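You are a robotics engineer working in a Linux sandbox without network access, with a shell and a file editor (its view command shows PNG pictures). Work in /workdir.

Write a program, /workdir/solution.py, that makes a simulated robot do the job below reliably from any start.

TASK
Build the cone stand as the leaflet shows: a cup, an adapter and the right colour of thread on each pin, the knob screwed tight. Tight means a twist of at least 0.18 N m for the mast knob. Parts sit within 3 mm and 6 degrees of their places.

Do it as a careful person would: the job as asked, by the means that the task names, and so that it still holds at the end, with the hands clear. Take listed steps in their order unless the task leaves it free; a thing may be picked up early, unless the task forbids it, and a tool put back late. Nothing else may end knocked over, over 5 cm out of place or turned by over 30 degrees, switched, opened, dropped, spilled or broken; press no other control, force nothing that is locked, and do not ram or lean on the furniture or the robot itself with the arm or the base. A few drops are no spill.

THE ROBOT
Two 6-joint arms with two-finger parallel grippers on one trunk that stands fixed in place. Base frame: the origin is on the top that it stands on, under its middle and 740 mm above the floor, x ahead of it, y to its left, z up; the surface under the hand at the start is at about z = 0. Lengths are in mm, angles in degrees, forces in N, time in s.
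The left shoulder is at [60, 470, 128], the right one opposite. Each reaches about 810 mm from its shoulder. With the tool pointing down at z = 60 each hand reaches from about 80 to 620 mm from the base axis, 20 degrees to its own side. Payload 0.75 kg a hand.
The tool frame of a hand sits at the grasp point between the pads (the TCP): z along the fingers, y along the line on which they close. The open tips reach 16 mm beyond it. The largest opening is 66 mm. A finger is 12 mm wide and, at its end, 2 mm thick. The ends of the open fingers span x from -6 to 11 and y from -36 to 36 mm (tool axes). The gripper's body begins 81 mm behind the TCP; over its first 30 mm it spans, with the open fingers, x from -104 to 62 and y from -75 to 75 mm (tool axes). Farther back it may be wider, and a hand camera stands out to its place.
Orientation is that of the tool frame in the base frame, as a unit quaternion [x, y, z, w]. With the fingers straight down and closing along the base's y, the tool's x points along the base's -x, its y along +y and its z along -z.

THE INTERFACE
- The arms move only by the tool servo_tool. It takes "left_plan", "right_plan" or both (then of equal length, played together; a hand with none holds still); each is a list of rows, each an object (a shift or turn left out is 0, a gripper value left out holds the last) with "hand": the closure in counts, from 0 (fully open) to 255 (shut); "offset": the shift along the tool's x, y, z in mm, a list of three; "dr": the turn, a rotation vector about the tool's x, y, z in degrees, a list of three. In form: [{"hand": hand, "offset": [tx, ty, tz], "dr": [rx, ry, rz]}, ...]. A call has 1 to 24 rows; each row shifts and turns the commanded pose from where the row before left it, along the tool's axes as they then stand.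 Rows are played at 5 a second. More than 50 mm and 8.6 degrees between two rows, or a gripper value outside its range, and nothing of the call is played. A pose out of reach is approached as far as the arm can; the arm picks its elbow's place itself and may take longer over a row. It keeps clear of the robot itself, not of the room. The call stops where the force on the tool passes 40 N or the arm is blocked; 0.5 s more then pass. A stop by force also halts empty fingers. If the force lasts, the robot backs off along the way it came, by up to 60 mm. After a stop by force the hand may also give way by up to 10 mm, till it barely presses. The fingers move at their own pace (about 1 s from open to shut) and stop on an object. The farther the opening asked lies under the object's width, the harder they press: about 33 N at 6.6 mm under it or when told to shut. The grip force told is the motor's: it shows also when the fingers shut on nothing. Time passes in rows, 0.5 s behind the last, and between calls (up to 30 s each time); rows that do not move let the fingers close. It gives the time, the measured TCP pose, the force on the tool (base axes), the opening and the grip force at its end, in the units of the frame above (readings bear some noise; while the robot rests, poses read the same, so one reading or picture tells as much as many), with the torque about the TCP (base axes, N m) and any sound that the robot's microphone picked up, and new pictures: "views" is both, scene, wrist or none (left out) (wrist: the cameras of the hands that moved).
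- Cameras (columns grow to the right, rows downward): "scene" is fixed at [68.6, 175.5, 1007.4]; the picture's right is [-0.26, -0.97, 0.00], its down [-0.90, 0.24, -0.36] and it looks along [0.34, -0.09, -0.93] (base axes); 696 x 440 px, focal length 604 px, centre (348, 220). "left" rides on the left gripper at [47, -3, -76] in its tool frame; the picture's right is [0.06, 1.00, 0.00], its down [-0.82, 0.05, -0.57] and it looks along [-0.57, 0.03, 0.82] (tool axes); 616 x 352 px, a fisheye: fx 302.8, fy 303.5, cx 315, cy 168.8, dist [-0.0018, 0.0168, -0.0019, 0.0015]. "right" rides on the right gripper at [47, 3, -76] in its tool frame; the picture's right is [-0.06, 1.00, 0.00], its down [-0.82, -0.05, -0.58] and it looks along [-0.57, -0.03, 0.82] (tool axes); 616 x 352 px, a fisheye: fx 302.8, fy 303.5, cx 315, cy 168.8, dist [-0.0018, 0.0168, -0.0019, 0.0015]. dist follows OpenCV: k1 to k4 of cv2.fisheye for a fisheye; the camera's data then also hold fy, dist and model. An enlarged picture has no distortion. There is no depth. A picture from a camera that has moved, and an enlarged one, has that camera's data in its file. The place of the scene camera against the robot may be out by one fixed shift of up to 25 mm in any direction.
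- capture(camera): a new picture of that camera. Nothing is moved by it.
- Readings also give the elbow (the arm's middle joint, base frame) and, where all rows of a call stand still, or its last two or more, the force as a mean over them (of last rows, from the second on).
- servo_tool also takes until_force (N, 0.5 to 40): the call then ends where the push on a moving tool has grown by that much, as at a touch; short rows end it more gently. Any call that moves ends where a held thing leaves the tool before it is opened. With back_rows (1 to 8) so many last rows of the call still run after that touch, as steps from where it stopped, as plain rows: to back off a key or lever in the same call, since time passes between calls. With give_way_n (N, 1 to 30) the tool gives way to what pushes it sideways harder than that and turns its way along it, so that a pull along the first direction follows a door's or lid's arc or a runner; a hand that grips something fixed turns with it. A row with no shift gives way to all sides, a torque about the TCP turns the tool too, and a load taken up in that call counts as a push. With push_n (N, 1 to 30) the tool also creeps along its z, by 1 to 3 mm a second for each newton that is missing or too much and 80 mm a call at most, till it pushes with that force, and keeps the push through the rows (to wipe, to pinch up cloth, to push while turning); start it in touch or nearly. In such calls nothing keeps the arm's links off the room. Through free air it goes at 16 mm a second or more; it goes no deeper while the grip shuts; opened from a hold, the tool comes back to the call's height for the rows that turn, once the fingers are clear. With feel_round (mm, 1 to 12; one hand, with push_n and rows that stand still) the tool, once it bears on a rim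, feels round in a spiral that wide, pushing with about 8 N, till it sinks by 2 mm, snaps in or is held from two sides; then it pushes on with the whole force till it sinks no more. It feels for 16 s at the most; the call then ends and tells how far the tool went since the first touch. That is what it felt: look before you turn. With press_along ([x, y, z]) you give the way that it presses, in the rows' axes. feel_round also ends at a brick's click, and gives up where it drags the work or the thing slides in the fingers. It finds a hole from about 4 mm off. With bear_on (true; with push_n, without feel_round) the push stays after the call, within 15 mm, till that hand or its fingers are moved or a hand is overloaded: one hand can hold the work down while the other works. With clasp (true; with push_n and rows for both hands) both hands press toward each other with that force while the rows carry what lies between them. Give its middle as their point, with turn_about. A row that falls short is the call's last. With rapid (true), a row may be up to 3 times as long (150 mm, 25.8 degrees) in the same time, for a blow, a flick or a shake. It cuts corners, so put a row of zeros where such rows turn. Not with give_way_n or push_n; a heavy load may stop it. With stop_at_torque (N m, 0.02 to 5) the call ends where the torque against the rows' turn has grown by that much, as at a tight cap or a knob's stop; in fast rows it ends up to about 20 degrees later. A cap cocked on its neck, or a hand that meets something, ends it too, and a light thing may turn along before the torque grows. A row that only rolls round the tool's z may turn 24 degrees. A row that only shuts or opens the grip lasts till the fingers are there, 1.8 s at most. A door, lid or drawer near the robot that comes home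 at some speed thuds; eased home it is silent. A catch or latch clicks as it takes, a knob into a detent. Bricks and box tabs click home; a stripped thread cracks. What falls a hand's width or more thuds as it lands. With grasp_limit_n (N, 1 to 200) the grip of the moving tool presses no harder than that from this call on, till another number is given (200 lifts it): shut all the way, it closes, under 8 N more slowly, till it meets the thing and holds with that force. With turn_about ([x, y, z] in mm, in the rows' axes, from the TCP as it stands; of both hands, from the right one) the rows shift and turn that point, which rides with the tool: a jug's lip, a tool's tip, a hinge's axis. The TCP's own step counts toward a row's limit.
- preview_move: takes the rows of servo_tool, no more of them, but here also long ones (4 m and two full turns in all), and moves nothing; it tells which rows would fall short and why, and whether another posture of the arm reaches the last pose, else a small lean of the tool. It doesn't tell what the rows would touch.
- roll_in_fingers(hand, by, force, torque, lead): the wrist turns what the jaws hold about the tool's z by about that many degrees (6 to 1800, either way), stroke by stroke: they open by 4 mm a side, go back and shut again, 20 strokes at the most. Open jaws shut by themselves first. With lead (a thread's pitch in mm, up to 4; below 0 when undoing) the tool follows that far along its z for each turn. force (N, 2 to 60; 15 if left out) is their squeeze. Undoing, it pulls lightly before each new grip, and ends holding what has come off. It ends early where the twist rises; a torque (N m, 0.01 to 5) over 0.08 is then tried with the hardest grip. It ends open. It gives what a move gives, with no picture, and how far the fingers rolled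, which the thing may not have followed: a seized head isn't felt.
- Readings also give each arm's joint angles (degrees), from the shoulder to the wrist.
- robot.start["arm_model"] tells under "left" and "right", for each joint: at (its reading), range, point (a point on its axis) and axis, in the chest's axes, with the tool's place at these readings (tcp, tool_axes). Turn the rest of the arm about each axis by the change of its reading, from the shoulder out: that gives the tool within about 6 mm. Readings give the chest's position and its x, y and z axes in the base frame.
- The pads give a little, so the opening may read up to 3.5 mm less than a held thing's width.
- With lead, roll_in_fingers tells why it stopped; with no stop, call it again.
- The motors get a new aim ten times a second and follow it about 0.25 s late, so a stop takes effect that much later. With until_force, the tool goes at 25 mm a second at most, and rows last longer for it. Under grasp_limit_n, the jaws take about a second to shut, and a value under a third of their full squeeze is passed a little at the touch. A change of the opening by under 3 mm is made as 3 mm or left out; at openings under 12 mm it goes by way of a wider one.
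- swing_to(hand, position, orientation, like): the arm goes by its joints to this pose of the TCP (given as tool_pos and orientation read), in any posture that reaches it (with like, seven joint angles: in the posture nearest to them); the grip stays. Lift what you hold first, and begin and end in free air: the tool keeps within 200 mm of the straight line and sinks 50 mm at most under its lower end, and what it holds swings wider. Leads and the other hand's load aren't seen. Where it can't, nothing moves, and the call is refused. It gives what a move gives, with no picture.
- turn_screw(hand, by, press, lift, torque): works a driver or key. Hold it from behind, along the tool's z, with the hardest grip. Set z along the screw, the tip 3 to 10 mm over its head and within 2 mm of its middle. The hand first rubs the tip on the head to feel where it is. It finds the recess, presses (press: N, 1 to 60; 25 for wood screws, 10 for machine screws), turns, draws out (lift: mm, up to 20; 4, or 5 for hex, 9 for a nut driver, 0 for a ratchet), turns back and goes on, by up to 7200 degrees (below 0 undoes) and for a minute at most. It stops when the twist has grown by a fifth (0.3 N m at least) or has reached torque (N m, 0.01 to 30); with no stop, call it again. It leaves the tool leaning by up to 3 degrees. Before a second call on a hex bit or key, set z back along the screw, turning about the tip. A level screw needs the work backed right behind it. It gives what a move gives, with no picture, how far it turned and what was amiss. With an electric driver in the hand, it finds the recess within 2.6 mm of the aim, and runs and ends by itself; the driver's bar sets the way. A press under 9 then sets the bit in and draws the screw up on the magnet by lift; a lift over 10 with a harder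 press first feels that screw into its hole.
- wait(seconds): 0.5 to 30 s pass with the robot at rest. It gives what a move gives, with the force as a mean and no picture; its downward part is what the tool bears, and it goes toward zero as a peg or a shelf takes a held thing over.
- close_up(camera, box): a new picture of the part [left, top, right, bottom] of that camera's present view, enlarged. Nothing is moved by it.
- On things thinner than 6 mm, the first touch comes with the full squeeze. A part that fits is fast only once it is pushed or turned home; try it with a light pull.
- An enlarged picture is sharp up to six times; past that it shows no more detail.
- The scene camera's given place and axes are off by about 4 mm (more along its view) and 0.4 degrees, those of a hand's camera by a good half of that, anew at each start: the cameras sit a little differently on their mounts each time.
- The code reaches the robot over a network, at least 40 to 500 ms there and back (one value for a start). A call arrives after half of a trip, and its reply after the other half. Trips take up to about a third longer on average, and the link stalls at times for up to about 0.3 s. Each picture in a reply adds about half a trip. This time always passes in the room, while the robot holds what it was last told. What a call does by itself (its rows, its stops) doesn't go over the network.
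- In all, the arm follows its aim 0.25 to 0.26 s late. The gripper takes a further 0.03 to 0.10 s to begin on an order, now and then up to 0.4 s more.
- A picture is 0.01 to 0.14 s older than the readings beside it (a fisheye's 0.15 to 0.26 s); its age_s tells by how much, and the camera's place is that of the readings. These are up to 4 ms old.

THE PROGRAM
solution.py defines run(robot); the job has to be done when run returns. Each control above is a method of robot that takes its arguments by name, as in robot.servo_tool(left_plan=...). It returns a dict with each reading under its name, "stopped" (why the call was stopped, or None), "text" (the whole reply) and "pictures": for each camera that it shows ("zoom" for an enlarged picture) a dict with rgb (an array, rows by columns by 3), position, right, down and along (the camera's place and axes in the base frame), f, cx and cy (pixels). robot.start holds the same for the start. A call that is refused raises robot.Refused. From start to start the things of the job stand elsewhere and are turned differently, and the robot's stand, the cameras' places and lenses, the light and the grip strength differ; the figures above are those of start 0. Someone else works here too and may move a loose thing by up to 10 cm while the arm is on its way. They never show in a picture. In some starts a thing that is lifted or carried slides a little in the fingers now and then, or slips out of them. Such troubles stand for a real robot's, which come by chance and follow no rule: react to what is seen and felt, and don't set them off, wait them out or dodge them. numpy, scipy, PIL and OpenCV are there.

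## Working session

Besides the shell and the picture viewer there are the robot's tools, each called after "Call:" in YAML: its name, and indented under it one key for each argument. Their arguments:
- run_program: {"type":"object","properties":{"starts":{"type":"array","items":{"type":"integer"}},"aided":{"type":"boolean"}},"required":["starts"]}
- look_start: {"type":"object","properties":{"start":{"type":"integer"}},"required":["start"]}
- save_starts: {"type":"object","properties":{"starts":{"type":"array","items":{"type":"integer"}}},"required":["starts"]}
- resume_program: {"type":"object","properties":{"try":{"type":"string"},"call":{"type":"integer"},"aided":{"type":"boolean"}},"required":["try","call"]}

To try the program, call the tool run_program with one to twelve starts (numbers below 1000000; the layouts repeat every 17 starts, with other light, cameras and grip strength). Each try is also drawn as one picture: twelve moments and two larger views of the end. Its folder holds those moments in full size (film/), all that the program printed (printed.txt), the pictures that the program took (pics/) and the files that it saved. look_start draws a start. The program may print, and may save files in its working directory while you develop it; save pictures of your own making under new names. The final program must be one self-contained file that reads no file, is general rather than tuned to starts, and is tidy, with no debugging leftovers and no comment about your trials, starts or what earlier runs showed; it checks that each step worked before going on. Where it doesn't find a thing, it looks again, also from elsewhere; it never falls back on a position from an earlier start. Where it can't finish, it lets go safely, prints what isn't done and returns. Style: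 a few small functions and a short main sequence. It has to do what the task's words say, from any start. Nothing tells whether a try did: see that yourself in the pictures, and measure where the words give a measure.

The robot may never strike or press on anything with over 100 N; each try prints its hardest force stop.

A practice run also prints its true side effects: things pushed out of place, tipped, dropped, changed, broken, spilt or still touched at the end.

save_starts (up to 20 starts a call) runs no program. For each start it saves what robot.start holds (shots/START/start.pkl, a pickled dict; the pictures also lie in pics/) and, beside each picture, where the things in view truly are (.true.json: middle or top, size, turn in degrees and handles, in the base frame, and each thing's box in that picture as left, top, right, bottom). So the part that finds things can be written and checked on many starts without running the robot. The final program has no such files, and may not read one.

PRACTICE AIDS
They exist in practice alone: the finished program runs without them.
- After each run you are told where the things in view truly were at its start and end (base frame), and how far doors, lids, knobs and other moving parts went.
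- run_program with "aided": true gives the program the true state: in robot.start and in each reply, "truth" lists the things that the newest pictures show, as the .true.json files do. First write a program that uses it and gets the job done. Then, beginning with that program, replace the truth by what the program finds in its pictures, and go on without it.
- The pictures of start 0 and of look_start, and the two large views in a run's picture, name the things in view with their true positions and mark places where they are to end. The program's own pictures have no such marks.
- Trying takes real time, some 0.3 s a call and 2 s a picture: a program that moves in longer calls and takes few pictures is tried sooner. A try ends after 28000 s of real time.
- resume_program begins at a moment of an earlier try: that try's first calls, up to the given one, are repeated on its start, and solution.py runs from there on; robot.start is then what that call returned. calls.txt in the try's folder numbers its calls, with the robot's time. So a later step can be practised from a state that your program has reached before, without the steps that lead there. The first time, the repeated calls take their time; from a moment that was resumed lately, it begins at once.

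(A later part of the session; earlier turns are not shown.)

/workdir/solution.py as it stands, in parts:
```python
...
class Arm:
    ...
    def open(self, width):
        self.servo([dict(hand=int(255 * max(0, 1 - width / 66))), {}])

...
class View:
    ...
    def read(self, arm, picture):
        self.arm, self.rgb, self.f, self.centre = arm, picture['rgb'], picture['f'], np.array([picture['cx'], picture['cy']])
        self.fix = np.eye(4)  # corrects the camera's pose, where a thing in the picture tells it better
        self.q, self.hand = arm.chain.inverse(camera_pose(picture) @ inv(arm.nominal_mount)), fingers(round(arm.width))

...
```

Call:
run_program:
  starts: [6001,6002,6003,6004,6005,6006,6008,6011,6013,6014,6015,6016]

```text
start 6001: the program ran to its end; ended at 1136 s after 616 calls; force stops 0; side effects: none; picture: runs/050_start6001/film.png
truly, at the start (base frame, mm): cone stand base middle [377.0, 150.0, 42.0], turned -90.0 degrees; spool cup middle [487.0, 355.0, 14.0], turned 90.0 degrees; cone adapter middle [322.0, 360.0, 26.0], turned 90.0 degrees; red embroidery cone middle [495.0, -225.0, 17.0], turned 168.0 degrees; spool cup middle [405.0, 355.0, 14.0], turned 90.0 degrees; cone adapter middle [254.0, 360.0, 26.0], turned 90.0 degrees; yellow embroidery cone middle [434.0, -40.0, 41.0], turned -78.0 degrees; spool cup middle [487.0, 435.0, 14.0], turned 90.0 degrees; cone adapter middle [322.0, 430.0, 26.0], turned 90.0 degrees; green embroidery cone middle [369.0, -119.0, 41.0], turned -89.0 degrees; spool cup middle [405.0, 435.0, 14.0], turned 90.0 degrees; cone adapter middle [254.0, 430.0, 26.0], turned 90.0 degrees; blue embroidery cone middle [367.0, -55.0, 41.0], turned 90.0 degrees; square mast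 middle [267.0, 146.0, 24.0], turned 127.0 degrees; thread guide bar middle [487.0, 150.0, 23.0], turned -90.0 degrees; mast knob middle [297.0, -79.0, 16.0], turned 25.0 degrees
truly, at the end (base frame, mm): cone stand base middle [377.0, 150.0, 42.0], turned -90.0 degrees; spool cup middle [377.0, 202.0, 27.0], turned -164.0 degrees; cone adapter middle [377.0, 202.0, 42.0], turned 93.0 degrees; red embroidery cone middle [377.0, 263.0, 57.0], turned -119.0 degrees; spool cup middle [377.0, 264.0, 27.0], turned 15.0 degrees; cone adapter middle [377.0, 264.0, 42.0], turned 83.0 degrees; yellow embroidery cone middle [378.0, 201.0, 57.0], turned -67.0 degrees; spool cup middle [377.0, 98.0, 27.0], turned 120.0 degrees; cone adapter middle [377.0, 35.0, 42.0], turned 35.0 degrees; green embroidery cone middle [377.0, 97.0, 57.0], turned -56.0 degrees; spool cup middle [377.0, 36.0, 27.0], turned 105.0 degrees; cone adapter middle [377.0, 98.0, 42.0], turned 44.0 degrees; blue embroidery cone middle [378.0, 35.0, 57.0], turned 85.0 degrees; square mast middle [377.0, 150.0, 115.0], turned -1.0 degrees; thread guide bar middle [377.0, 150.0, 195.0], turned -90.0 degrees; mast knob middle [377.0, 150.0, 208.0], turned -67.0 degrees
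The knob is tight, at 0.27 N m.

start 6002: the program ran to its end; ended at 1288 s after 664 calls; force stops 0; side effects: none; picture: runs/050_start6002/film.png
truly, at the start (base frame, mm): cone stand base middle [377.0, 150.0, 42.0], turned -90.0 degrees; spool cup middle [487.0, 355.0, 14.0], turned 90.0 degrees; cone adapter middle [322.0, 360.0, 26.0], turned 90.0 degrees; red embroidery cone middle [589.0, -136.0, 17.0], turned 97.0 degrees; spool cup middle [405.0, 355.0, 14.0], turned 90.0 degrees; cone adapter middle [254.0, 360.0, 26.0], turned 90.0 degrees; yellow embroidery cone middle [438.0, -68.0, 41.0], turned -166.0 degrees; spool cup middle [487.0, 435.0, 14.0], turned 90.0 degrees; cone adapter middle [322.0, 430.0, 26.0], turned 90.0 degrees; green embroidery cone middle [367.0, -133.0, 41.0], turned 90.0 degrees; spool cup middle [405.0, 435.0, 14.0], turned 90.0 degrees; cone adapter middle [254.0, 430.0, 26.0], turned 90.0 degrees; blue embroidery cone middle [367.0, -55.0, 41.0], turned 90.0 degrees; square mast middle [267.0, 146.0, 24.0], turned 126.0 degrees; thread guide bar middle [487.0, 150.0, 23.0], turned -90.0 degrees; mast knob middle [296.0, -104.0, 16.0], turned -129.0 degrees
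truly, at the end (base frame, mm): cone stand base middle [377.0, 150.0, 42.0], turned -90.0 degrees; spool cup middle [377.0, 203.0, 27.0], turned 0.0 degrees; cone adapter middle [377.0, 264.0, 42.0], turned 78.0 degrees; red embroidery cone middle [378.0, 263.0, 57.0], turned 140.0 degrees; spool cup middle [377.0, 264.0, 27.0], turned 60.0 degrees; cone adapter middle [378.0, 202.0, 42.0], turned 72.0 degrees; yellow embroidery cone middle [378.0, 202.0, 57.0], turned -101.0 degrees; spool cup middle [377.0, 37.0, 27.0], turned -45.0 degrees; cone adapter middle [377.0, 98.0, 42.0], turned 116.0 degrees; green embroidery cone middle [378.0, 97.0, 57.0], turned 92.0 degrees; spool cup middle [377.0, 98.0, 27.0], turned -30.0 degrees; cone adapter middle [377.0, 36.0, 42.0], turned 30.0 degrees; blue embroidery cone middle [377.0, 35.0, 57.0], turned 93.0 degrees; square mast middle [377.0, 150.0, 115.0], turned -2.0 degrees; thread guide bar middle [377.0, 150.0, 195.0], turned -91.0 degrees; mast knob middle [377.0, 150.0, 208.0], turned 40.0 degrees
The knob is tight, at 0.28 N m.

start 6003: the program ran to its end; ended at 1312 s after 674 calls; force stops 0; side effects: none; picture: runs/050_start6003/film.png
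truly, at the start (base frame, mm): cone stand base middle [377.0, 150.0, 42.0], turned -90.0 degrees; spool cup middle [487.0, 355.0, 14.0], turned 90.0 degrees; cone adapter middle [322.0, 360.0, 26.0], turned 90.0 degrees; red embroidery cone middle [595.0, -131.0, 17.0], turned 67.0 degrees; spool cup middle [405.0, 355.0, 14.0], turned 90.0 degrees; cone adapter middle [254.0, 360.0, 26.0], turned 90.0 degrees; yellow embroidery cone middle [458.0, -30.0, 41.0], turned -56.0 degrees; spool cup middle [487.0, 435.0, 14.0], turned 90.0 degrees; cone adapter middle [322.0, 430.0, 26.0], turned 90.0 degrees; green embroidery cone middle [367.0, -133.0, 41.0], turned 90.0 degrees; spool cup middle [405.0, 435.0, 14.0], turned 90.0 degrees; cone adapter middle [254.0, 430.0, 26.0], turned 90.0 degrees; blue embroidery cone middle [367.0, -55.0, 41.0], turned 90.0 degrees; square mast middle [267.0, 146.0, 24.0], turned 129.0 degrees; thread guide bar middle [487.0, 150.0, 23.0], turned -90.0 degrees; mast knob middle [268.0, -92.0, 16.0], turned 66.0 degrees
truly, at the end (base frame, mm): cone stand base middle [377.0, 150.0, 42.0], turned -90.0 degrees; spool cup middle [377.0, 202.0, 27.0], turned 0.0 degrees; cone adapter middle [377.0, 264.0, 42.0], turned 124.0 degrees; red embroidery cone middle [378.0, 263.0, 57.0], turned -106.0 degrees; spool cup middle [377.0, 264.0, 27.0], turned 14.0 degrees; cone adapter middle [378.0, 202.0, 42.0], turned 65.0 degrees; yellow embroidery cone middle [378.0, 201.0, 57.0], turned -70.0 degrees; spool cup middle [377.0, 36.0, 27.0], turned 119.0 degrees; cone adapter middle [377.0, 36.0, 42.0], turned 101.0 degrees; green embroidery cone middle [378.0, 97.0, 57.0], turned 89.0 degrees; spool cup middle [377.0, 98.0, 27.0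], turned 45.0 degrees; cone adapter middle [377.0, 98.0, 42.0], turned 119.0 degrees; blue embroidery cone middle [377.0, 35.0, 57.0], turned 96.0 degrees; square mast middle [377.0, 150.0, 115.0], turned -2.0 degrees; thread guide bar middle [377.0, 150.0, 195.0], turned -90.0 degrees; mast knob middle [377.0, 150.0, 208.0], turned -51.0 degrees
Setback: the fingers did not get the cup.
The knob is tight, at 0.28 N m.

start 6004: the program ran to its end; ended at 1244 s after 650 calls; force stops 0; side effects: none; picture: runs/050_start6004/film.png
truly, at the start (base frame, mm): cone stand base middle [377.0, 150.0, 42.0], turned -90.0 degrees; spool cup middle [487.0, 355.0, 14.0], turned 90.0 degrees; cone adapter middle [337.0, 328.0, 26.0], turned 69.0 degrees; red embroidery cone middle [470.0, -137.0, 41.0], turned 106.0 degrees; spool cup middle [405.0, 355.0, 14.0], turned 90.0 degrees; cone adapter middle [254.0, 360.0, 26.0], turned 90.0 degrees; yellow embroidery cone middle [494.0, -50.0, 41.0], turned -152.0 degrees; spool cup middle [487.0, 435.0, 14.0], turned 90.0 degrees; cone adapter middle [322.0, 430.0, 26.0], turned 90.0 degrees; green embroidery cone middle [374.0, -120.0, 41.0], turned -105.0 degrees; spool cup middle [405.0, 435.0, 14.0], turned 90.0 degrees; cone adapter middle [254.0, 430.0, 26.0], turned 90.0 degrees; blue embroidery cone middle [367.0, -55.0, 41.0], turned 90.0 degrees; square mast middle [267.0, 146.0, 24.0], turned 134.0 degrees; thread guide bar middle [487.0, 150.0, 23.0], turned -90.0 degrees; mast knob middle [213.0, 39.0, 16.0], turned 178.0 degrees
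truly, at the end (base frame, mm): cone stand base middle [377.0, 150.0, 42.0], turned -90.0 degrees; spool cup middle [378.0, 202.0, 27.0], turned 0.0 degrees; cone adapter middle [378.0, 203.0, 42.0], turned 82.0 degrees; red embroidery cone middle [379.0, 264.0, 57.0], turned -166.0 degrees; spool cup middle [377.0, 264.0, 27.0], turned 119.0 degrees; cone adapter middle [378.0, 98.0, 42.0], turned 70.0 degrees; yellow embroidery cone middle [379.0, 202.0, 57.0], turned -120.0 degrees; spool cup middle [378.0, 98.0, 27.0], turned -30.0 degrees; cone adapter middle [378.0, 264.0, 42.0], turned 129.0 degrees; green embroidery cone middle [378.0, 97.0, 57.0], turned -87.0 degrees; spool cup middle [378.0, 36.0, 27.0], turned 120.0 degrees; cone adapter middle [377.0, 36.0, 42.0], turned 90.0 degrees; blue embroidery cone middle [378.0, 36.0, 57.0], turned 94.0 degrees; square mast middle [377.0, 150.0, 115.0], turned -1.0 degrees; thread guide bar middle [377.0, 150.0, 195.0], turned -89.0 degrees; mast knob middle [377.0, 150.0, 208.0], turned 27.0 degrees
Setback: the fingers did not get the cup.
The knob is tight, at 0.28 N m.

start 6005: the program ran to its end; ended at 1248 s after 657 calls; force stops 0; side effects: none; picture: runs/050_start6005/film.png
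truly, at the start (base frame, mm): cone stand base middle [377.0, 150.0, 42.0], turned -90.0 degrees; spool cup middle [487.0, 355.0, 14.0], turned 90.0 degrees; cone adapter middle [322.0, 360.0, 26.0], turned 90.0 degrees; red embroidery cone middle [436.0, -228.0, 17.0], turned 16.0 degrees; spool cup middle [405.0, 355.0, 14.0], turned 90.0 degrees; cone adapter middle [254.0, 360.0, 26.0], turned 90.0 degrees; yellow embroidery cone middle [480.0, -60.0, 41.0], turned 161.0 degrees; spool cup middle [487.0, 435.0, 14.0], turned 90.0 degrees; cone adapter middle [322.0, 430.0, 26.0], turned 90.0 degrees; green embroidery cone middle [363.0, -142.0, 41.0], turned 20.0 degrees; spool cup middle [405.0, 435.0, 14.0], turned 90.0 degrees; cone adapter middle [260.0, 443.0, 26.0], turned -134.0 degrees; blue embroidery cone middle [367.0, -55.0, 41.0], turned 90.0 degrees; square mast middle [267.0, 146.0, 24.0], turned 128.0 degrees; thread guide bar middle [487.0, 150.0, 23.0], turned -90.0 degrees; mast knob middle [213.0, -100.0, 16.0], turned 87.0 degrees
truly, at the end (base frame, mm): cone stand base middle [377.0, 150.0, 42.0], turned -90.0 degrees; spool cup middle [377.0, 202.0, 27.0], turned 0.0 degrees; cone adapter middle [377.0, 202.0, 42.0], turned 91.0 degrees; red embroidery cone middle [378.0, 264.0, 57.0], turned 20.0 degrees; spool cup middle [378.0, 264.0, 27.0], turned 14.0 degrees; cone adapter middle [377.0, 264.0, 42.0], turned 100.0 degrees; yellow embroidery cone middle [378.0, 203.0, 57.0], turned -167.0 degrees; spool cup middle [377.0, 98.0, 27.0], turned -31.0 degrees; cone adapter middle [377.0, 36.0, 42.0], turned 101.0 degrees; green embroidery cone middle [378.0, 99.0, 57.0], turned 30.0 degrees; spool cup middle [377.0, 36.0, 27.0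], turned -46.0 degrees; cone adapter middle [377.0, 98.0, 42.0], turned -90.0 degrees; blue embroidery cone middle [378.0, 36.0, 57.0], turned 89.0 degrees; square mast middle [377.0, 150.0, 115.0], turned -1.0 degrees; thread guide bar middle [377.0, 150.0, 195.0], turned -91.0 degrees; mast knob middle [377.0, 150.0, 208.0], turned -80.0 degrees
The knob is tight, at 0.28 N m.

start 6006: the program ran to its end; ended at 1317 s after 700 calls; force stops 0; side effects: none; picture: runs/050_start6006/film.png
truly, at the start (base frame, mm): cone stand base middle [377.0, 150.0, 42.0], turned -90.0 degrees; spool cup middle [487.0, 355.0, 14.0], turned 90.0 degrees; cone adapter middle [322.0, 360.0, 26.0], turned 90.0 degrees; red embroidery cone middle [594.0, -142.0, 17.0], turned -86.0 degrees; spool cup middle [405.0, 355.0, 14.0], turned 90.0 degrees; cone adapter middle [254.0, 360.0, 26.0], turned 90.0 degrees; yellow embroidery cone middle [457.0, -55.0, 41.0], turned 90.0 degrees; spool cup middle [487.0, 435.0, 14.0], turned 90.0 degrees; cone adapter middle [322.0, 430.0, 26.0], turned 90.0 degrees; green embroidery cone middle [388.0, -254.0, 33.0], turned -53.0 degrees; spool cup middle [405.0, 435.0, 14.0], turned 90.0 degrees; cone adapter middle [254.0, 430.0, 26.0], turned 90.0 degrees; blue embroidery cone middle [367.0, -55.0, 41.0], turned 90.0 degrees; square mast middle [267.0, 146.0, 24.0], turned 134.0 degrees; thread guide bar middle [487.0, 150.0, 23.0], turned -90.0 degrees; mast knob middle [244.0, -64.0, 16.0], turned -122.0 degrees
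truly, at the end (base frame, mm): cone stand base middle [376.0, 150.0, 42.0], turned -90.0 degrees; cone adapter middle [377.0, 263.0, 42.0], turned 104.0 degrees; red embroidery cone middle [378.0, 263.0, 57.0], turned -86.0 degrees; spool cup middle [377.0, 264.0, 27.0], turned 0.0 degrees; cone adapter middle [377.0, 201.0, 42.0], turned 123.0 degrees; yellow embroidery cone middle [378.0, 201.0, 57.0], turned 100.0 degrees; spool cup middle [376.0, 35.0, 27.0], turned -45.0 degrees; cone adapter middle [376.0, 36.0, 42.0], turned 115.0 degrees; green embroidery cone middle [377.0, 97.0, 57.0], turned 36.0 degrees; spool cup middle [376.0, 98.0, 27.0], turned 145.0 degrees; cone adapter middle [376.0, 98.0, 42.0], turned 114.0 degrees; blue embroidery cone middle [377.0, 36.0, 57.0], turned 92.0 degrees; square mast middle [376.0, 150.0, 115.0], turned -2.0 degrees; thread guide bar middle [376.0, 150.0, 195.0], turned -90.0 degrees; mast knob middle [376.0, 150.0, 208.0], turned 139.0 degrees; red napkin middle [287.0, 572.0, 22.0], its own corners [[207.0, 659.0, 4.0], [227.0, 491.0, 21.0], [373.0, 495.0, 6.0], [367.0, 652.0, 4.0]], 40% lying open
Setback: a move was stopped: stopped in row 5 (left hand): the held thing left the tool; the commanded pose is now the measured one.
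Setback: a move was stopped: stopped in row 9 (left hand): the held thing left the tool; the commanded pose is now the measured one.
The knob is tight, at 0.27 N m.

start 6008: the program ran to its end; ended at 1206 s after 657 calls; force stops 0; side effects: none; picture: runs/050_start6008/film.png
truly, at the start (base frame, mm): cone stand base middle [377.0, 150.0, 42.0], turned -90.0 degrees; spool cup middle [487.0, 355.0, 14.0], turned 90.0 degrees; cone adapter middle [322.0, 360.0, 26.0], turned 90.0 degrees; red embroidery cone middle [582.0, -193.0, 17.0], turned -121.0 degrees; spool cup middle [405.0, 355.0, 14.0], turned 90.0 degrees; cone adapter middle [254.0, 360.0, 26.0], turned 90.0 degrees; yellow embroidery cone middle [434.0, -52.0, 41.0], turned -118.0 degrees; spool cup middle [487.0, 435.0, 14.0], turned 90.0 degrees; cone adapter middle [322.0, 430.0, 26.0], turned 90.0 degrees; green embroidery cone middle [367.0, -133.0, 41.0], turned 90.0 degrees; spool cup middle [405.0, 435.0, 14.0], turned 90.0 degrees; cone adapter middle [254.0, 430.0, 26.0], turned 90.0 degrees; blue embroidery cone middle [367.0, -55.0, 41.0], turned 90.0 degrees; square mast middle [267.0, 146.0, 24.0], turned 126.0 degrees; thread guide bar middle [487.0, 150.0, 23.0], turned -90.0 degrees; mast knob middle [263.0, 0.0, 16.0], turned -140.0 degrees
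truly, at the end (base frame, mm): cone stand base middle [377.0, 150.0, 42.0], turned -90.0 degrees; spool cup middle [377.0, 202.0, 27.0], turned 0.0 degrees; cone adapter middle [378.0, 264.0, 42.0], turned 86.0 degrees; red embroidery cone middle [378.0, 263.0, 57.0], turned 75.0 degrees; spool cup middle [377.0, 264.0, 27.0], turned 75.0 degrees; cone adapter middle [377.0, 98.0, 42.0], turned 78.0 degrees; yellow embroidery cone middle [378.0, 201.0, 57.0], turned -45.0 degrees; spool cup middle [377.0, 98.0, 27.0], turned 135.0 degrees; cone adapter middle [378.0, 202.0, 42.0], turned 118.0 degrees; green embroidery cone middle [377.0, 97.0, 57.0], turned 103.0 degrees; spool cup middle [377.0, 36.0, 27.0], turned 120.0 degrees; cone adapter middle [377.0, 36.0, 42.0], turned 94.0 degrees; blue embroidery cone middle [377.0, 36.0, 57.0], turned 93.0 degrees; square mast middle [377.0, 150.0, 115.0], turned -1.0 degrees; thread guide bar middle [377.0, 150.0, 195.0], turned -91.0 degrees; mast knob middle [377.0, 150.0, 208.0], turned 87.0 degrees
The knob is tight, at 0.28 N m.

start 6011: the program ran to its end; ended at 1423 s after 693 calls; force stops 0; side effects: none; picture: runs/050_start6011/film.png
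truly, at the start (base frame, mm): cone stand base middle [397.0, 154.0, 42.0], turned 80.0 degrees; spool cup middle [487.0, 355.0, 14.0], turned 90.0 degrees; cone adapter middle [322.0, 360.0, 26.0], turned 90.0 degrees; red embroidery cone middle [590.0, -107.0, 17.0], turned -109.0 degrees; spool cup middle [405.0, 355.0, 14.0], turned 90.0 degrees; cone adapter middle [254.0, 360.0, 26.0], turned 90.0 degrees; yellow embroidery cone middle [457.0, -55.0, 41.0], turned 90.0 degrees; spool cup middle [487.0, 435.0, 14.0], turned 90.0 degrees; cone adapter middle [322.0, 430.0, 26.0], turned 90.0 degrees; green embroidery cone middle [376.0, -126.0, 41.0], turned 123.0 degrees; spool cup middle [405.0, 435.0, 14.0], turned 90.0 degrees; cone adapter middle [254.0, 430.0, 26.0], turned 90.0 degrees; blue embroidery cone middle [367.0, -55.0, 41.0], turned 90.0 degrees; square mast middle [267.0, 146.0, 24.0], turned 167.0 degrees; thread guide bar middle [487.0, 150.0, 23.0], turned -90.0 degrees; mast knob middle [281.0, 5.0, 16.0], turned 30.0 degrees
truly, at the end (base frame, mm): cone stand base middle [398.0, 154.0, 42.0], turned 80.0 degrees; spool cup middle [389.0, 102.0, 27.0], turned -175.0 degrees; cone adapter middle [378.0, 41.0, 42.0], turned 61.0 degrees; red embroidery cone middle [379.0, 40.0, 57.0], turned -44.0 degrees; spool cup middle [378.0, 42.0, 27.0], turned 126.0 degrees; cone adapter middle [389.0, 102.0, 42.0], turned 61.0 degrees; yellow embroidery cone middle [389.0, 102.0, 57.0], turned 111.0 degrees; spool cup middle [418.0, 266.0, 27.0], turned -40.0 degrees; cone adapter middle [418.0, 266.0, 42.0], turned 130.0 degrees; green embroidery cone middle [408.0, 204.0, 57.0], turned 156.0 degrees; spool cup middle [407.0, 205.0, 27.0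], turned 126.0 degrees; cone adapter middle [407.0, 205.0, 42.0], turned 52.0 degrees; blue embroidery cone middle [419.0, 265.0, 57.0], turned 121.0 degrees; square mast middle [398.0, 154.0, 115.0], turned -11.0 degrees; thread guide bar middle [398.0, 153.0, 195.0], turned -101.0 degrees; mast knob middle [398.0, 154.0, 208.0], turned -43.0 degrees
The knob is tight, at 0.28 N m.

start 6013: the program ran to its end; ended at 1294 s after 707 calls; force stops 0; side effects: none; picture: runs/050_start6013/film.png
truly, at the start (base frame, mm): cone stand base middle [377.0, 100.0, 42.0], turned -90.0 degrees; spool cup middle [487.0, 305.0, 14.0], turned 90.0 degrees; cone adapter middle [322.0, 310.0, 26.0], turned 90.0 degrees; red embroidery cone middle [514.0, -180.0, 41.0], turned -160.0 degrees; spool cup middle [405.0, 305.0, 14.0], turned 90.0 degrees; cone adapter middle [254.0, 310.0, 26.0], turned 90.0 degrees; yellow embroidery cone middle [432.0, -119.0, 41.0], turned -62.0 degrees; spool cup middle [487.0, 385.0, 14.0], turned 90.0 degrees; cone adapter middle [322.0, 380.0, 26.0], turned 90.0 degrees; green embroidery cone middle [370.0, -215.0, 41.0], turned -18.0 degrees; spool cup middle [405.0, 385.0, 14.0], turned 90.0 degrees; cone adapter middle [254.0, 380.0, 26.0], turned 90.0 degrees; blue embroidery cone middle [364.0, -119.0, 41.0], turned -27.0 degrees; square mast middle [267.0, 96.0, 24.0], turned 131.0 degrees; thread guide bar middle [487.0, 100.0, 23.0], turned -90.0 degrees; mast knob middle [259.0, -162.0, 16.0], turned -5.0 degrees
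truly, at the end (base frame, mm): cone stand base middle [377.0, 100.0, 42.0], turned -90.0 degrees; spool cup middle [377.0, 152.0, 27.0], turned -164.0 degrees; cone adapter middle [377.0, 152.0, 42.0], turned 88.0 degrees; red embroidery cone middle [377.0, 214.0, 57.0], turned -40.0 degrees; spool cup middle [377.0, 214.0, 27.0], turned -14.0 degrees; cone adapter middle [377.0, -14.0, 42.0], turned 96.0 degrees; yellow embroidery cone middle [378.0, 151.0, 57.0], turned -14.0 degrees; spool cup middle [377.0, 49.0, 27.0], turned 80.0 degrees; cone adapter middle [378.0, 214.0, 42.0], turned 138.0 degrees; green embroidery cone middle [377.0, 48.0, 57.0], turned 58.0 degrees; spool cup middle [377.0, -14.0, 27.0], turned -28.0 degrees; cone adapter middle [377.0, 48.0, 42.0], turned 95.0 degrees; blue embroidery cone middle [378.0, -14.0, 57.0], turned 20.0 degrees; square mast middle [377.0, 100.0, 115.0], turned -2.0 degrees; thread guide bar middle [377.0, 100.0, 195.0], turned -90.0 degrees; mast knob middle [377.0, 100.0, 208.0], turned -129.0 degrees
Setback: the fingers did not get the cup.
The knob is tight, at 0.27 N m.

start 6014: the program ran to its end; ended at 1301 s after 634 calls; force stops 0; side effects: none; picture: runs/050_start6014/film.png
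truly, at the start (base frame, mm): cone stand base middle [377.0, 150.0, 42.0], turned -90.0 degrees; spool cup middle [487.0, 355.0, 14.0], turned 90.0 degrees; cone adapter middle [322.0, 360.0, 26.0], turned 90.0 degrees; red embroidery cone middle [526.0, -120.0, 41.0], turned 119.0 degrees; spool cup middle [405.0, 355.0, 14.0], turned 90.0 degrees; cone adapter middle [254.0, 360.0, 26.0], turned 90.0 degrees; yellow embroidery cone middle [457.0, -55.0, 41.0], turned 90.0 degrees; spool cup middle [487.0, 435.0, 14.0], turned 90.0 degrees; cone adapter middle [322.0, 430.0, 26.0], turned 90.0 degrees; green embroidery cone middle [357.0, -167.0, 41.0], turned -95.0 degrees; spool cup middle [405.0, 435.0, 14.0], turned 90.0 degrees; cone adapter middle [254.0, 430.0, 26.0], turned 90.0 degrees; blue embroidery cone middle [367.0, -55.0, 41.0], turned 90.0 degrees; square mast middle [267.0, 146.0, 24.0], turned 134.0 degrees; thread guide bar middle [487.0, 150.0, 23.0], turned -90.0 degrees; mast knob middle [263.0, -93.0, 16.0], turned -35.0 degrees
truly, at the end (base frame, mm): cone stand base middle [377.0, 150.0, 42.0], turned -90.0 degrees; spool cup middle [377.0, 202.0, 27.0], turned -1.0 degrees; cone adapter middle [377.0, 264.0, 42.0], turned 124.0 degrees; red embroidery cone middle [378.0, 263.0, 57.0], turned -112.0 degrees; spool cup middle [377.0, 264.0, 27.0], turned -1.0 degrees; cone adapter middle [377.0, 202.0, 42.0], turned 89.0 degrees; yellow embroidery cone middle [378.0, 201.0, 57.0], turned 148.0 degrees; spool cup middle [377.0, 36.0, 27.0], turned -46.0 degrees; cone adapter middle [377.0, 36.0, 42.0], turned 27.0 degrees; green embroidery cone middle [376.0, 98.0, 57.0], turned -16.0 degrees; spool cup middle [377.0, 98.0, 27.0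], turned -46.0 degrees; cone adapter middle [377.0, 98.0, 42.0], turned 94.0 degrees; blue embroidery cone middle [378.0, 35.0, 57.0], turned 101.0 degrees; square mast middle [377.0, 150.0, 115.0], turned -2.0 degrees; thread guide bar middle [377.0, 150.0, 195.0], turned -90.0 degrees; mast knob middle [377.0, 150.0, 208.0], turned 168.0 degrees
The knob is tight, at 0.28 N m.

start 6015: the program ran to its end; ended at 1393 s after 691 calls; force stops 0; side effects: none; picture: runs/050_start6015/film.png
truly, at the start (base frame, mm): cone stand base middle [377.0, 150.0, 42.0], turned -90.0 degrees; spool cup middle [487.0, 355.0, 14.0], turned 90.0 degrees; cone adapter middle [322.0, 360.0, 26.0], turned 90.0 degrees; red embroidery cone middle [489.0, -165.0, 41.0], turned 34.0 degrees; spool cup middle [405.0, 355.0, 14.0], turned 90.0 degrees; cone adapter middle [254.0, 360.0, 26.0], turned 90.0 degrees; yellow embroidery cone middle [487.0, -59.0, 41.0], turned -177.0 degrees; spool cup middle [487.0, 435.0, 14.0], turned 90.0 degrees; cone adapter middle [322.0, 430.0, 26.0], turned 90.0 degrees; green embroidery cone middle [372.0, -168.0, 41.0], turned 175.0 degrees; spool cup middle [405.0, 435.0, 14.0], turned 90.0 degrees; cone adapter middle [254.0, 430.0, 26.0], turned 90.0 degrees; blue embroidery cone middle [367.0, -55.0, 41.0], turned 90.0 degrees; square mast middle [267.0, 146.0, 24.0], turned 137.0 degrees; thread guide bar middle [487.0, 150.0, 23.0], turned -90.0 degrees; mast knob middle [191.0, 46.0, 13.0], turned 102.0 degrees
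truly, at the end (base frame, mm): cone stand base middle [377.0, 150.0, 42.0], turned -90.0 degrees; spool cup middle [378.0, 264.0, 27.0], turned 1.0 degrees; cone adapter middle [378.0, 98.0, 42.0], turned 51.0 degrees; red embroidery cone middle [379.0, 263.0, 57.0], turned 113.0 degrees; spool cup middle [378.0, 202.0, 27.0], turned 1.0 degrees; cone adapter middle [378.0, 36.0, 42.0], turned 52.0 degrees; yellow embroidery cone middle [379.0, 202.0, 57.0], turned -144.0 degrees; spool cup middle [378.0, 98.0, 27.0], turned -45.0 degrees; cone adapter middle [378.0, 202.0, 42.0], turned 118.0 degrees; green embroidery cone middle [378.0, 97.0, 57.0], turned -101.0 degrees; spool cup middle [377.0, 36.0, 27.0], turned -44.0 degrees; cone adapter middle [378.0, 264.0, 42.0], turned 109.0 degrees; blue embroidery cone middle [378.0, 35.0, 57.0], turned 94.0 degrees; square mast middle [377.0, 150.0, 115.0], turned -2.0 degrees; thread guide bar middle [378.0, 150.0, 195.0], turned -90.0 degrees; mast knob middle [377.0, 150.0, 208.0], turned -60.0 degrees
Setback: a move was stopped: stopped in row 5 (left hand): the held thing left the tool; the commanded pose is now the measured one.
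The knob is tight, at 0.27 N m.

start 6016: the program ran to its end; ended at 1410 s after 745 calls; force stops 0; side effects: none; picture: runs/050_start6016/film.png
truly, at the start (base frame, mm): cone stand base middle [377.0, 50.0, 42.0], turned -90.0 degrees; spool cup middle [487.0, 255.0, 14.0], turned 90.0 degrees; cone adapter middle [322.0, 260.0, 26.0], turned 90.0 degrees; red embroidery cone middle [463.0, -246.0, 41.0], turned 128.0 degrees; spool cup middle [405.0, 255.0, 14.0], turned 90.0 degrees; cone adapter middle [254.0, 260.0, 26.0], turned 90.0 degrees; yellow embroidery cone middle [457.0, -155.0, 41.0], turned 90.0 degrees; spool cup middle [487.0, 335.0, 14.0], turned 90.0 degrees; cone adapter middle [322.0, 330.0, 26.0], turned 90.0 degrees; green embroidery cone middle [367.0, -233.0, 41.0], turned 90.0 degrees; spool cup middle [405.0, 335.0, 14.0], turned 90.0 degrees; cone adapter middle [254.0, 330.0, 26.0], turned 90.0 degrees; blue embroidery cone middle [367.0, -155.0, 41.0], turned 90.0 degrees; square mast middle [267.0, 46.0, 24.0], turned 130.0 degrees; thread guide bar middle [487.0, 50.0, 23.0], turned -90.0 degrees; mast knob middle [213.0, -87.0, 16.0], turned 170.0 degrees
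truly, at the end (base frame, mm): cone stand base middle [377.0, 50.0, 42.0], turned -90.0 degrees; spool cup middle [378.0, 102.0, 27.0], turned 179.0 degrees; cone adapter middle [377.0, 102.0, 42.0], turned 89.0 degrees; red embroidery cone middle [378.0, 163.0, 57.0], turned -124.0 degrees; spool cup middle [377.0, 164.0, 27.0], turned 30.0 degrees; cone adapter middle [378.0, 163.0, 42.0], turned -68.0 degrees; yellow embroidery cone middle [378.0, 102.0, 57.0], turned 179.0 degrees; spool cup middle [378.0, -64.0, 27.0], turned -14.0 degrees; cone adapter middle [377.0, -2.0, 42.0], turned 30.0 degrees; green embroidery cone middle [377.0, -2.0, 57.0], turned 169.0 degrees; spool cup middle [378.0, -2.0, 27.0], turned -45.0 degrees; cone adapter middle [377.0, -64.0, 42.0], turned 31.0 degrees; blue embroidery cone middle [376.0, -64.0, 57.0], turned 73.0 degrees; square mast middle [377.0, 50.0, 115.0], turned -2.0 degrees; thread guide bar middle [377.0, 50.0, 195.0], turned -90.0 degrees; mast knob middle [377.0, 50.0, 208.0], turned -39.0 degrees
Setback: a move was stopped: stopped in row 8 (left hand): the held thing left the tool; the commanded pose is now the measured one.
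The knob is tight, at 0.29 N m.
```

```bash
cd /workdir; md5sum solution.py dev/final_050.py; ls runs | tail -14; ls runs/050_start6006 runs/050_start6006/film
```

```text
749df0dff86ec4586d5ccd84c842b507  solution.py
749df0dff86ec4586d5ccd84c842b507  dev/final_050.py
048_start5010
049_start3449
050_start6001
050_start6002
050_start6003
050_start6004
050_start6005
050_start6006
050_start6008
050_start6011
050_start6013
050_start6014
050_start6015
050_start6016
runs/050_start6006:
calls.txt
film
film.png
pics
printed.txt
solution.py

runs/050_start6006/film:
00_0s.png
01_42s.png
02_93s.png
03_153s.png
04_211s.png
05_295s.png
06_463s.png
07_639s.png
08_791s.png
09_931s.png
10_1149s.png
11_1317s.png
```

View /workdir/runs/050_start6006/film.png

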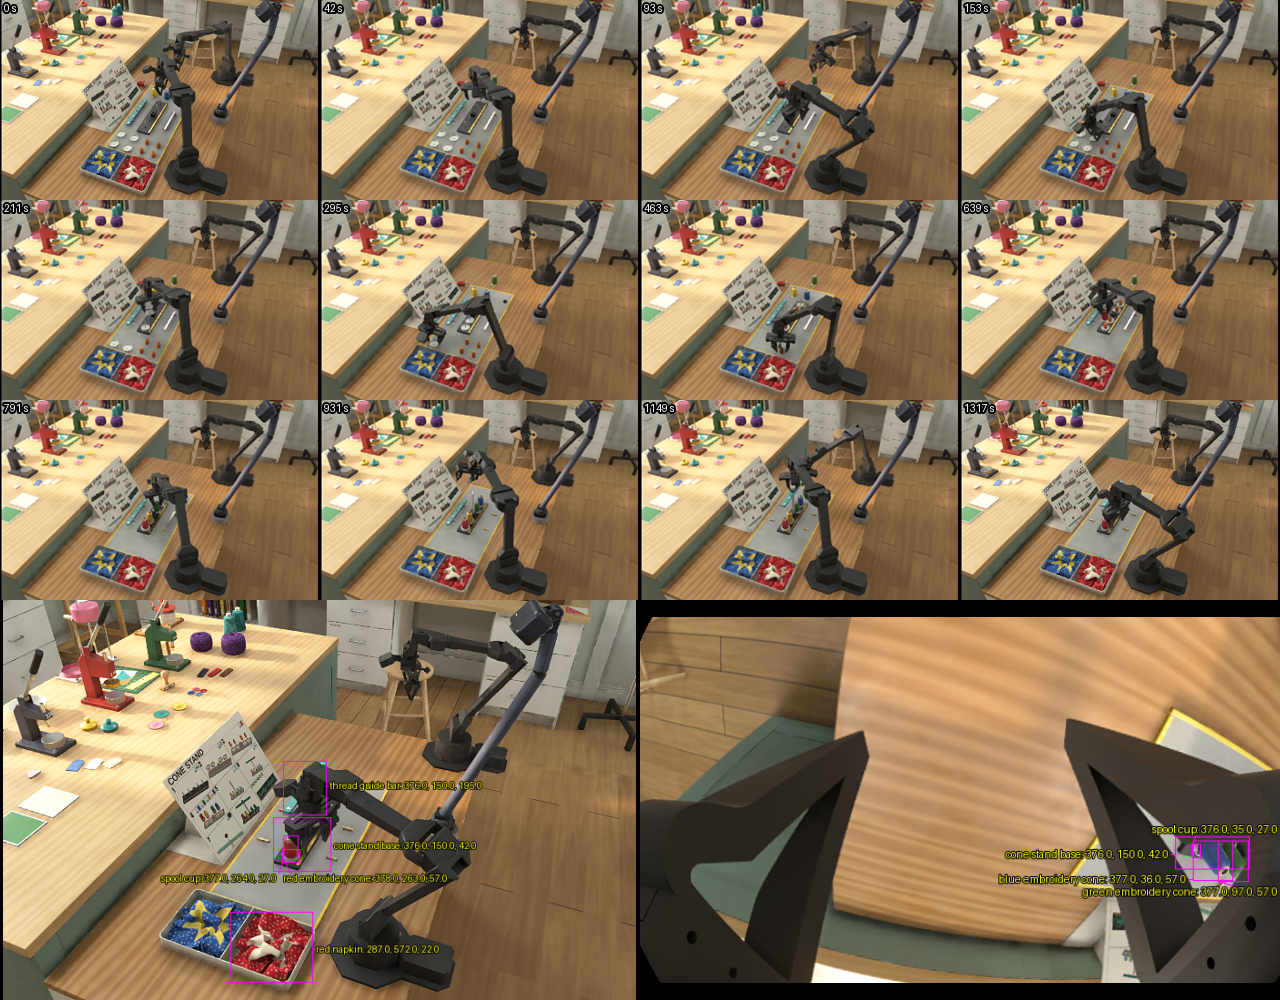

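```bash
cd /workdir; cat runs/050_start6006/printed.txt | tail -40; ls runs/050_start6006/pics | grep -v json | tail -30
```

```text
Setback: a move was stopped: stopped in row 5 (left hand): the held thing left the tool; the commanded pose is now the measured one.
Setback: a move was stopped: stopped in row 9 (left hand): the held thing left the tool; the commanded pose is now the measured one.
The knob is tight, at 0.27 N m.
491_zoom.png
495_zoom.png
507_zoom.png
508_zoom.png
512_zoom.png
534_zoom.png
542_zoom.png
551_zoom.png
555_zoom.png
558_zoom.png
580_zoom.png
586_zoom.png
602_zoom.png
603_zoom.png
607_zoom.png
614_zoom.png
616_zoom.png
617_zoom.png
620_zoom.png
628_zoom.png
645_zoom.png
654_zoom.png
662_zoom.png
673_zoom.png
682_zoom.png
690_zoom.png
701_zoom.png
709_zoom.png
718_zoom.png
750_zoom.png
```

View /workdir/runs/050_start6006/film/10_1149s.png

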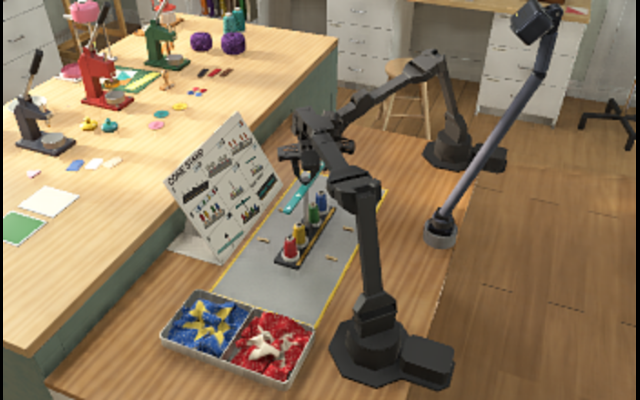

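```bash
cd /workdir; python -c "
from PIL import Image
a=Image.open('runs/050_start6006/film/10_1149s.png').convert('RGB').crop((255,165,355,275)).resize((600,660),Image.LANCZOS)
b=Image.open('runs/050_start6006/film/09_931s.png').convert('RGB').crop((255,165,355,275)).resize((600,660),Image.LANCZOS)
c=Image.new('RGB',(1200,660)); c.paste(b,(0,0)); c.paste(a,(600,0)); c.save('/tmp/chk6006.png')
"; python -c "import ast;ast.parse(open('/workdir/solution.py').read());print('ok')"; grep -nE "open\(|truth|pickle|imwrite|\.save\(" solution.py | head
```

```text
ok
330:    def open(self, width):
836:            arm.open(66)
1100:    arm.open(66)
1104:    arm.open(plan.opening)
1137:    arm.open(66 if arm.tool()[2, 3] > SHOULDER else arm.width + 10)
1139:    arm.open(66)
1194:        arm.open(0)
1406:    arm.open(KNOB.width + 28)
1428:    arm.open(BAR.width + 4)
```

View /tmp/chk6006.png

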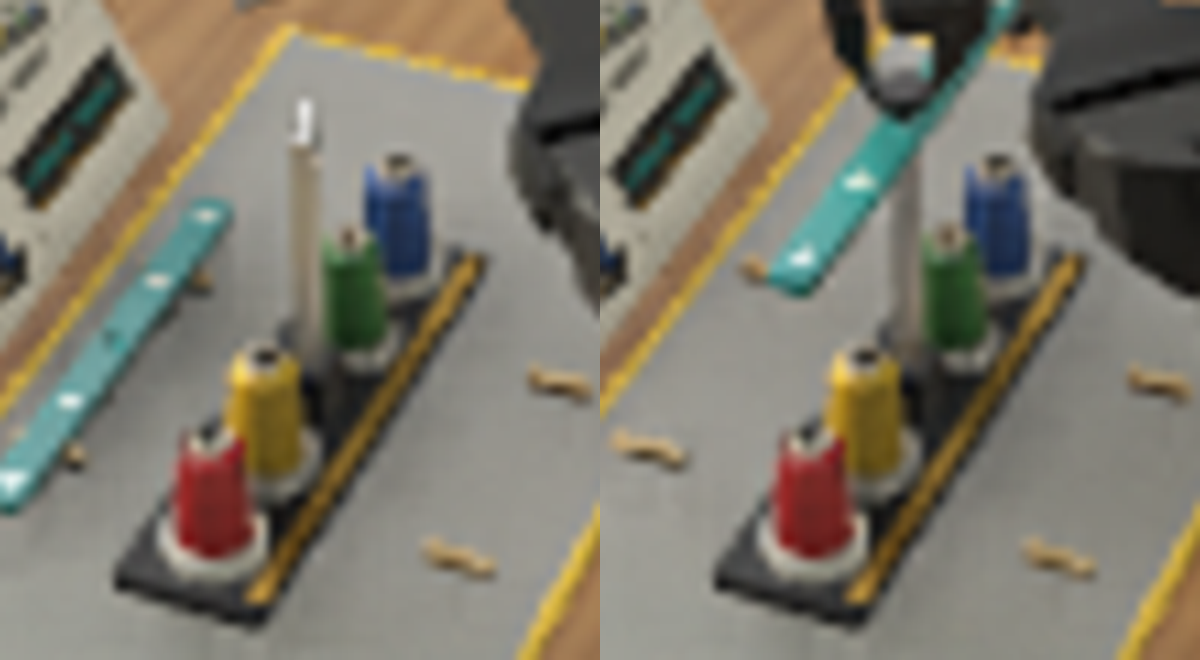

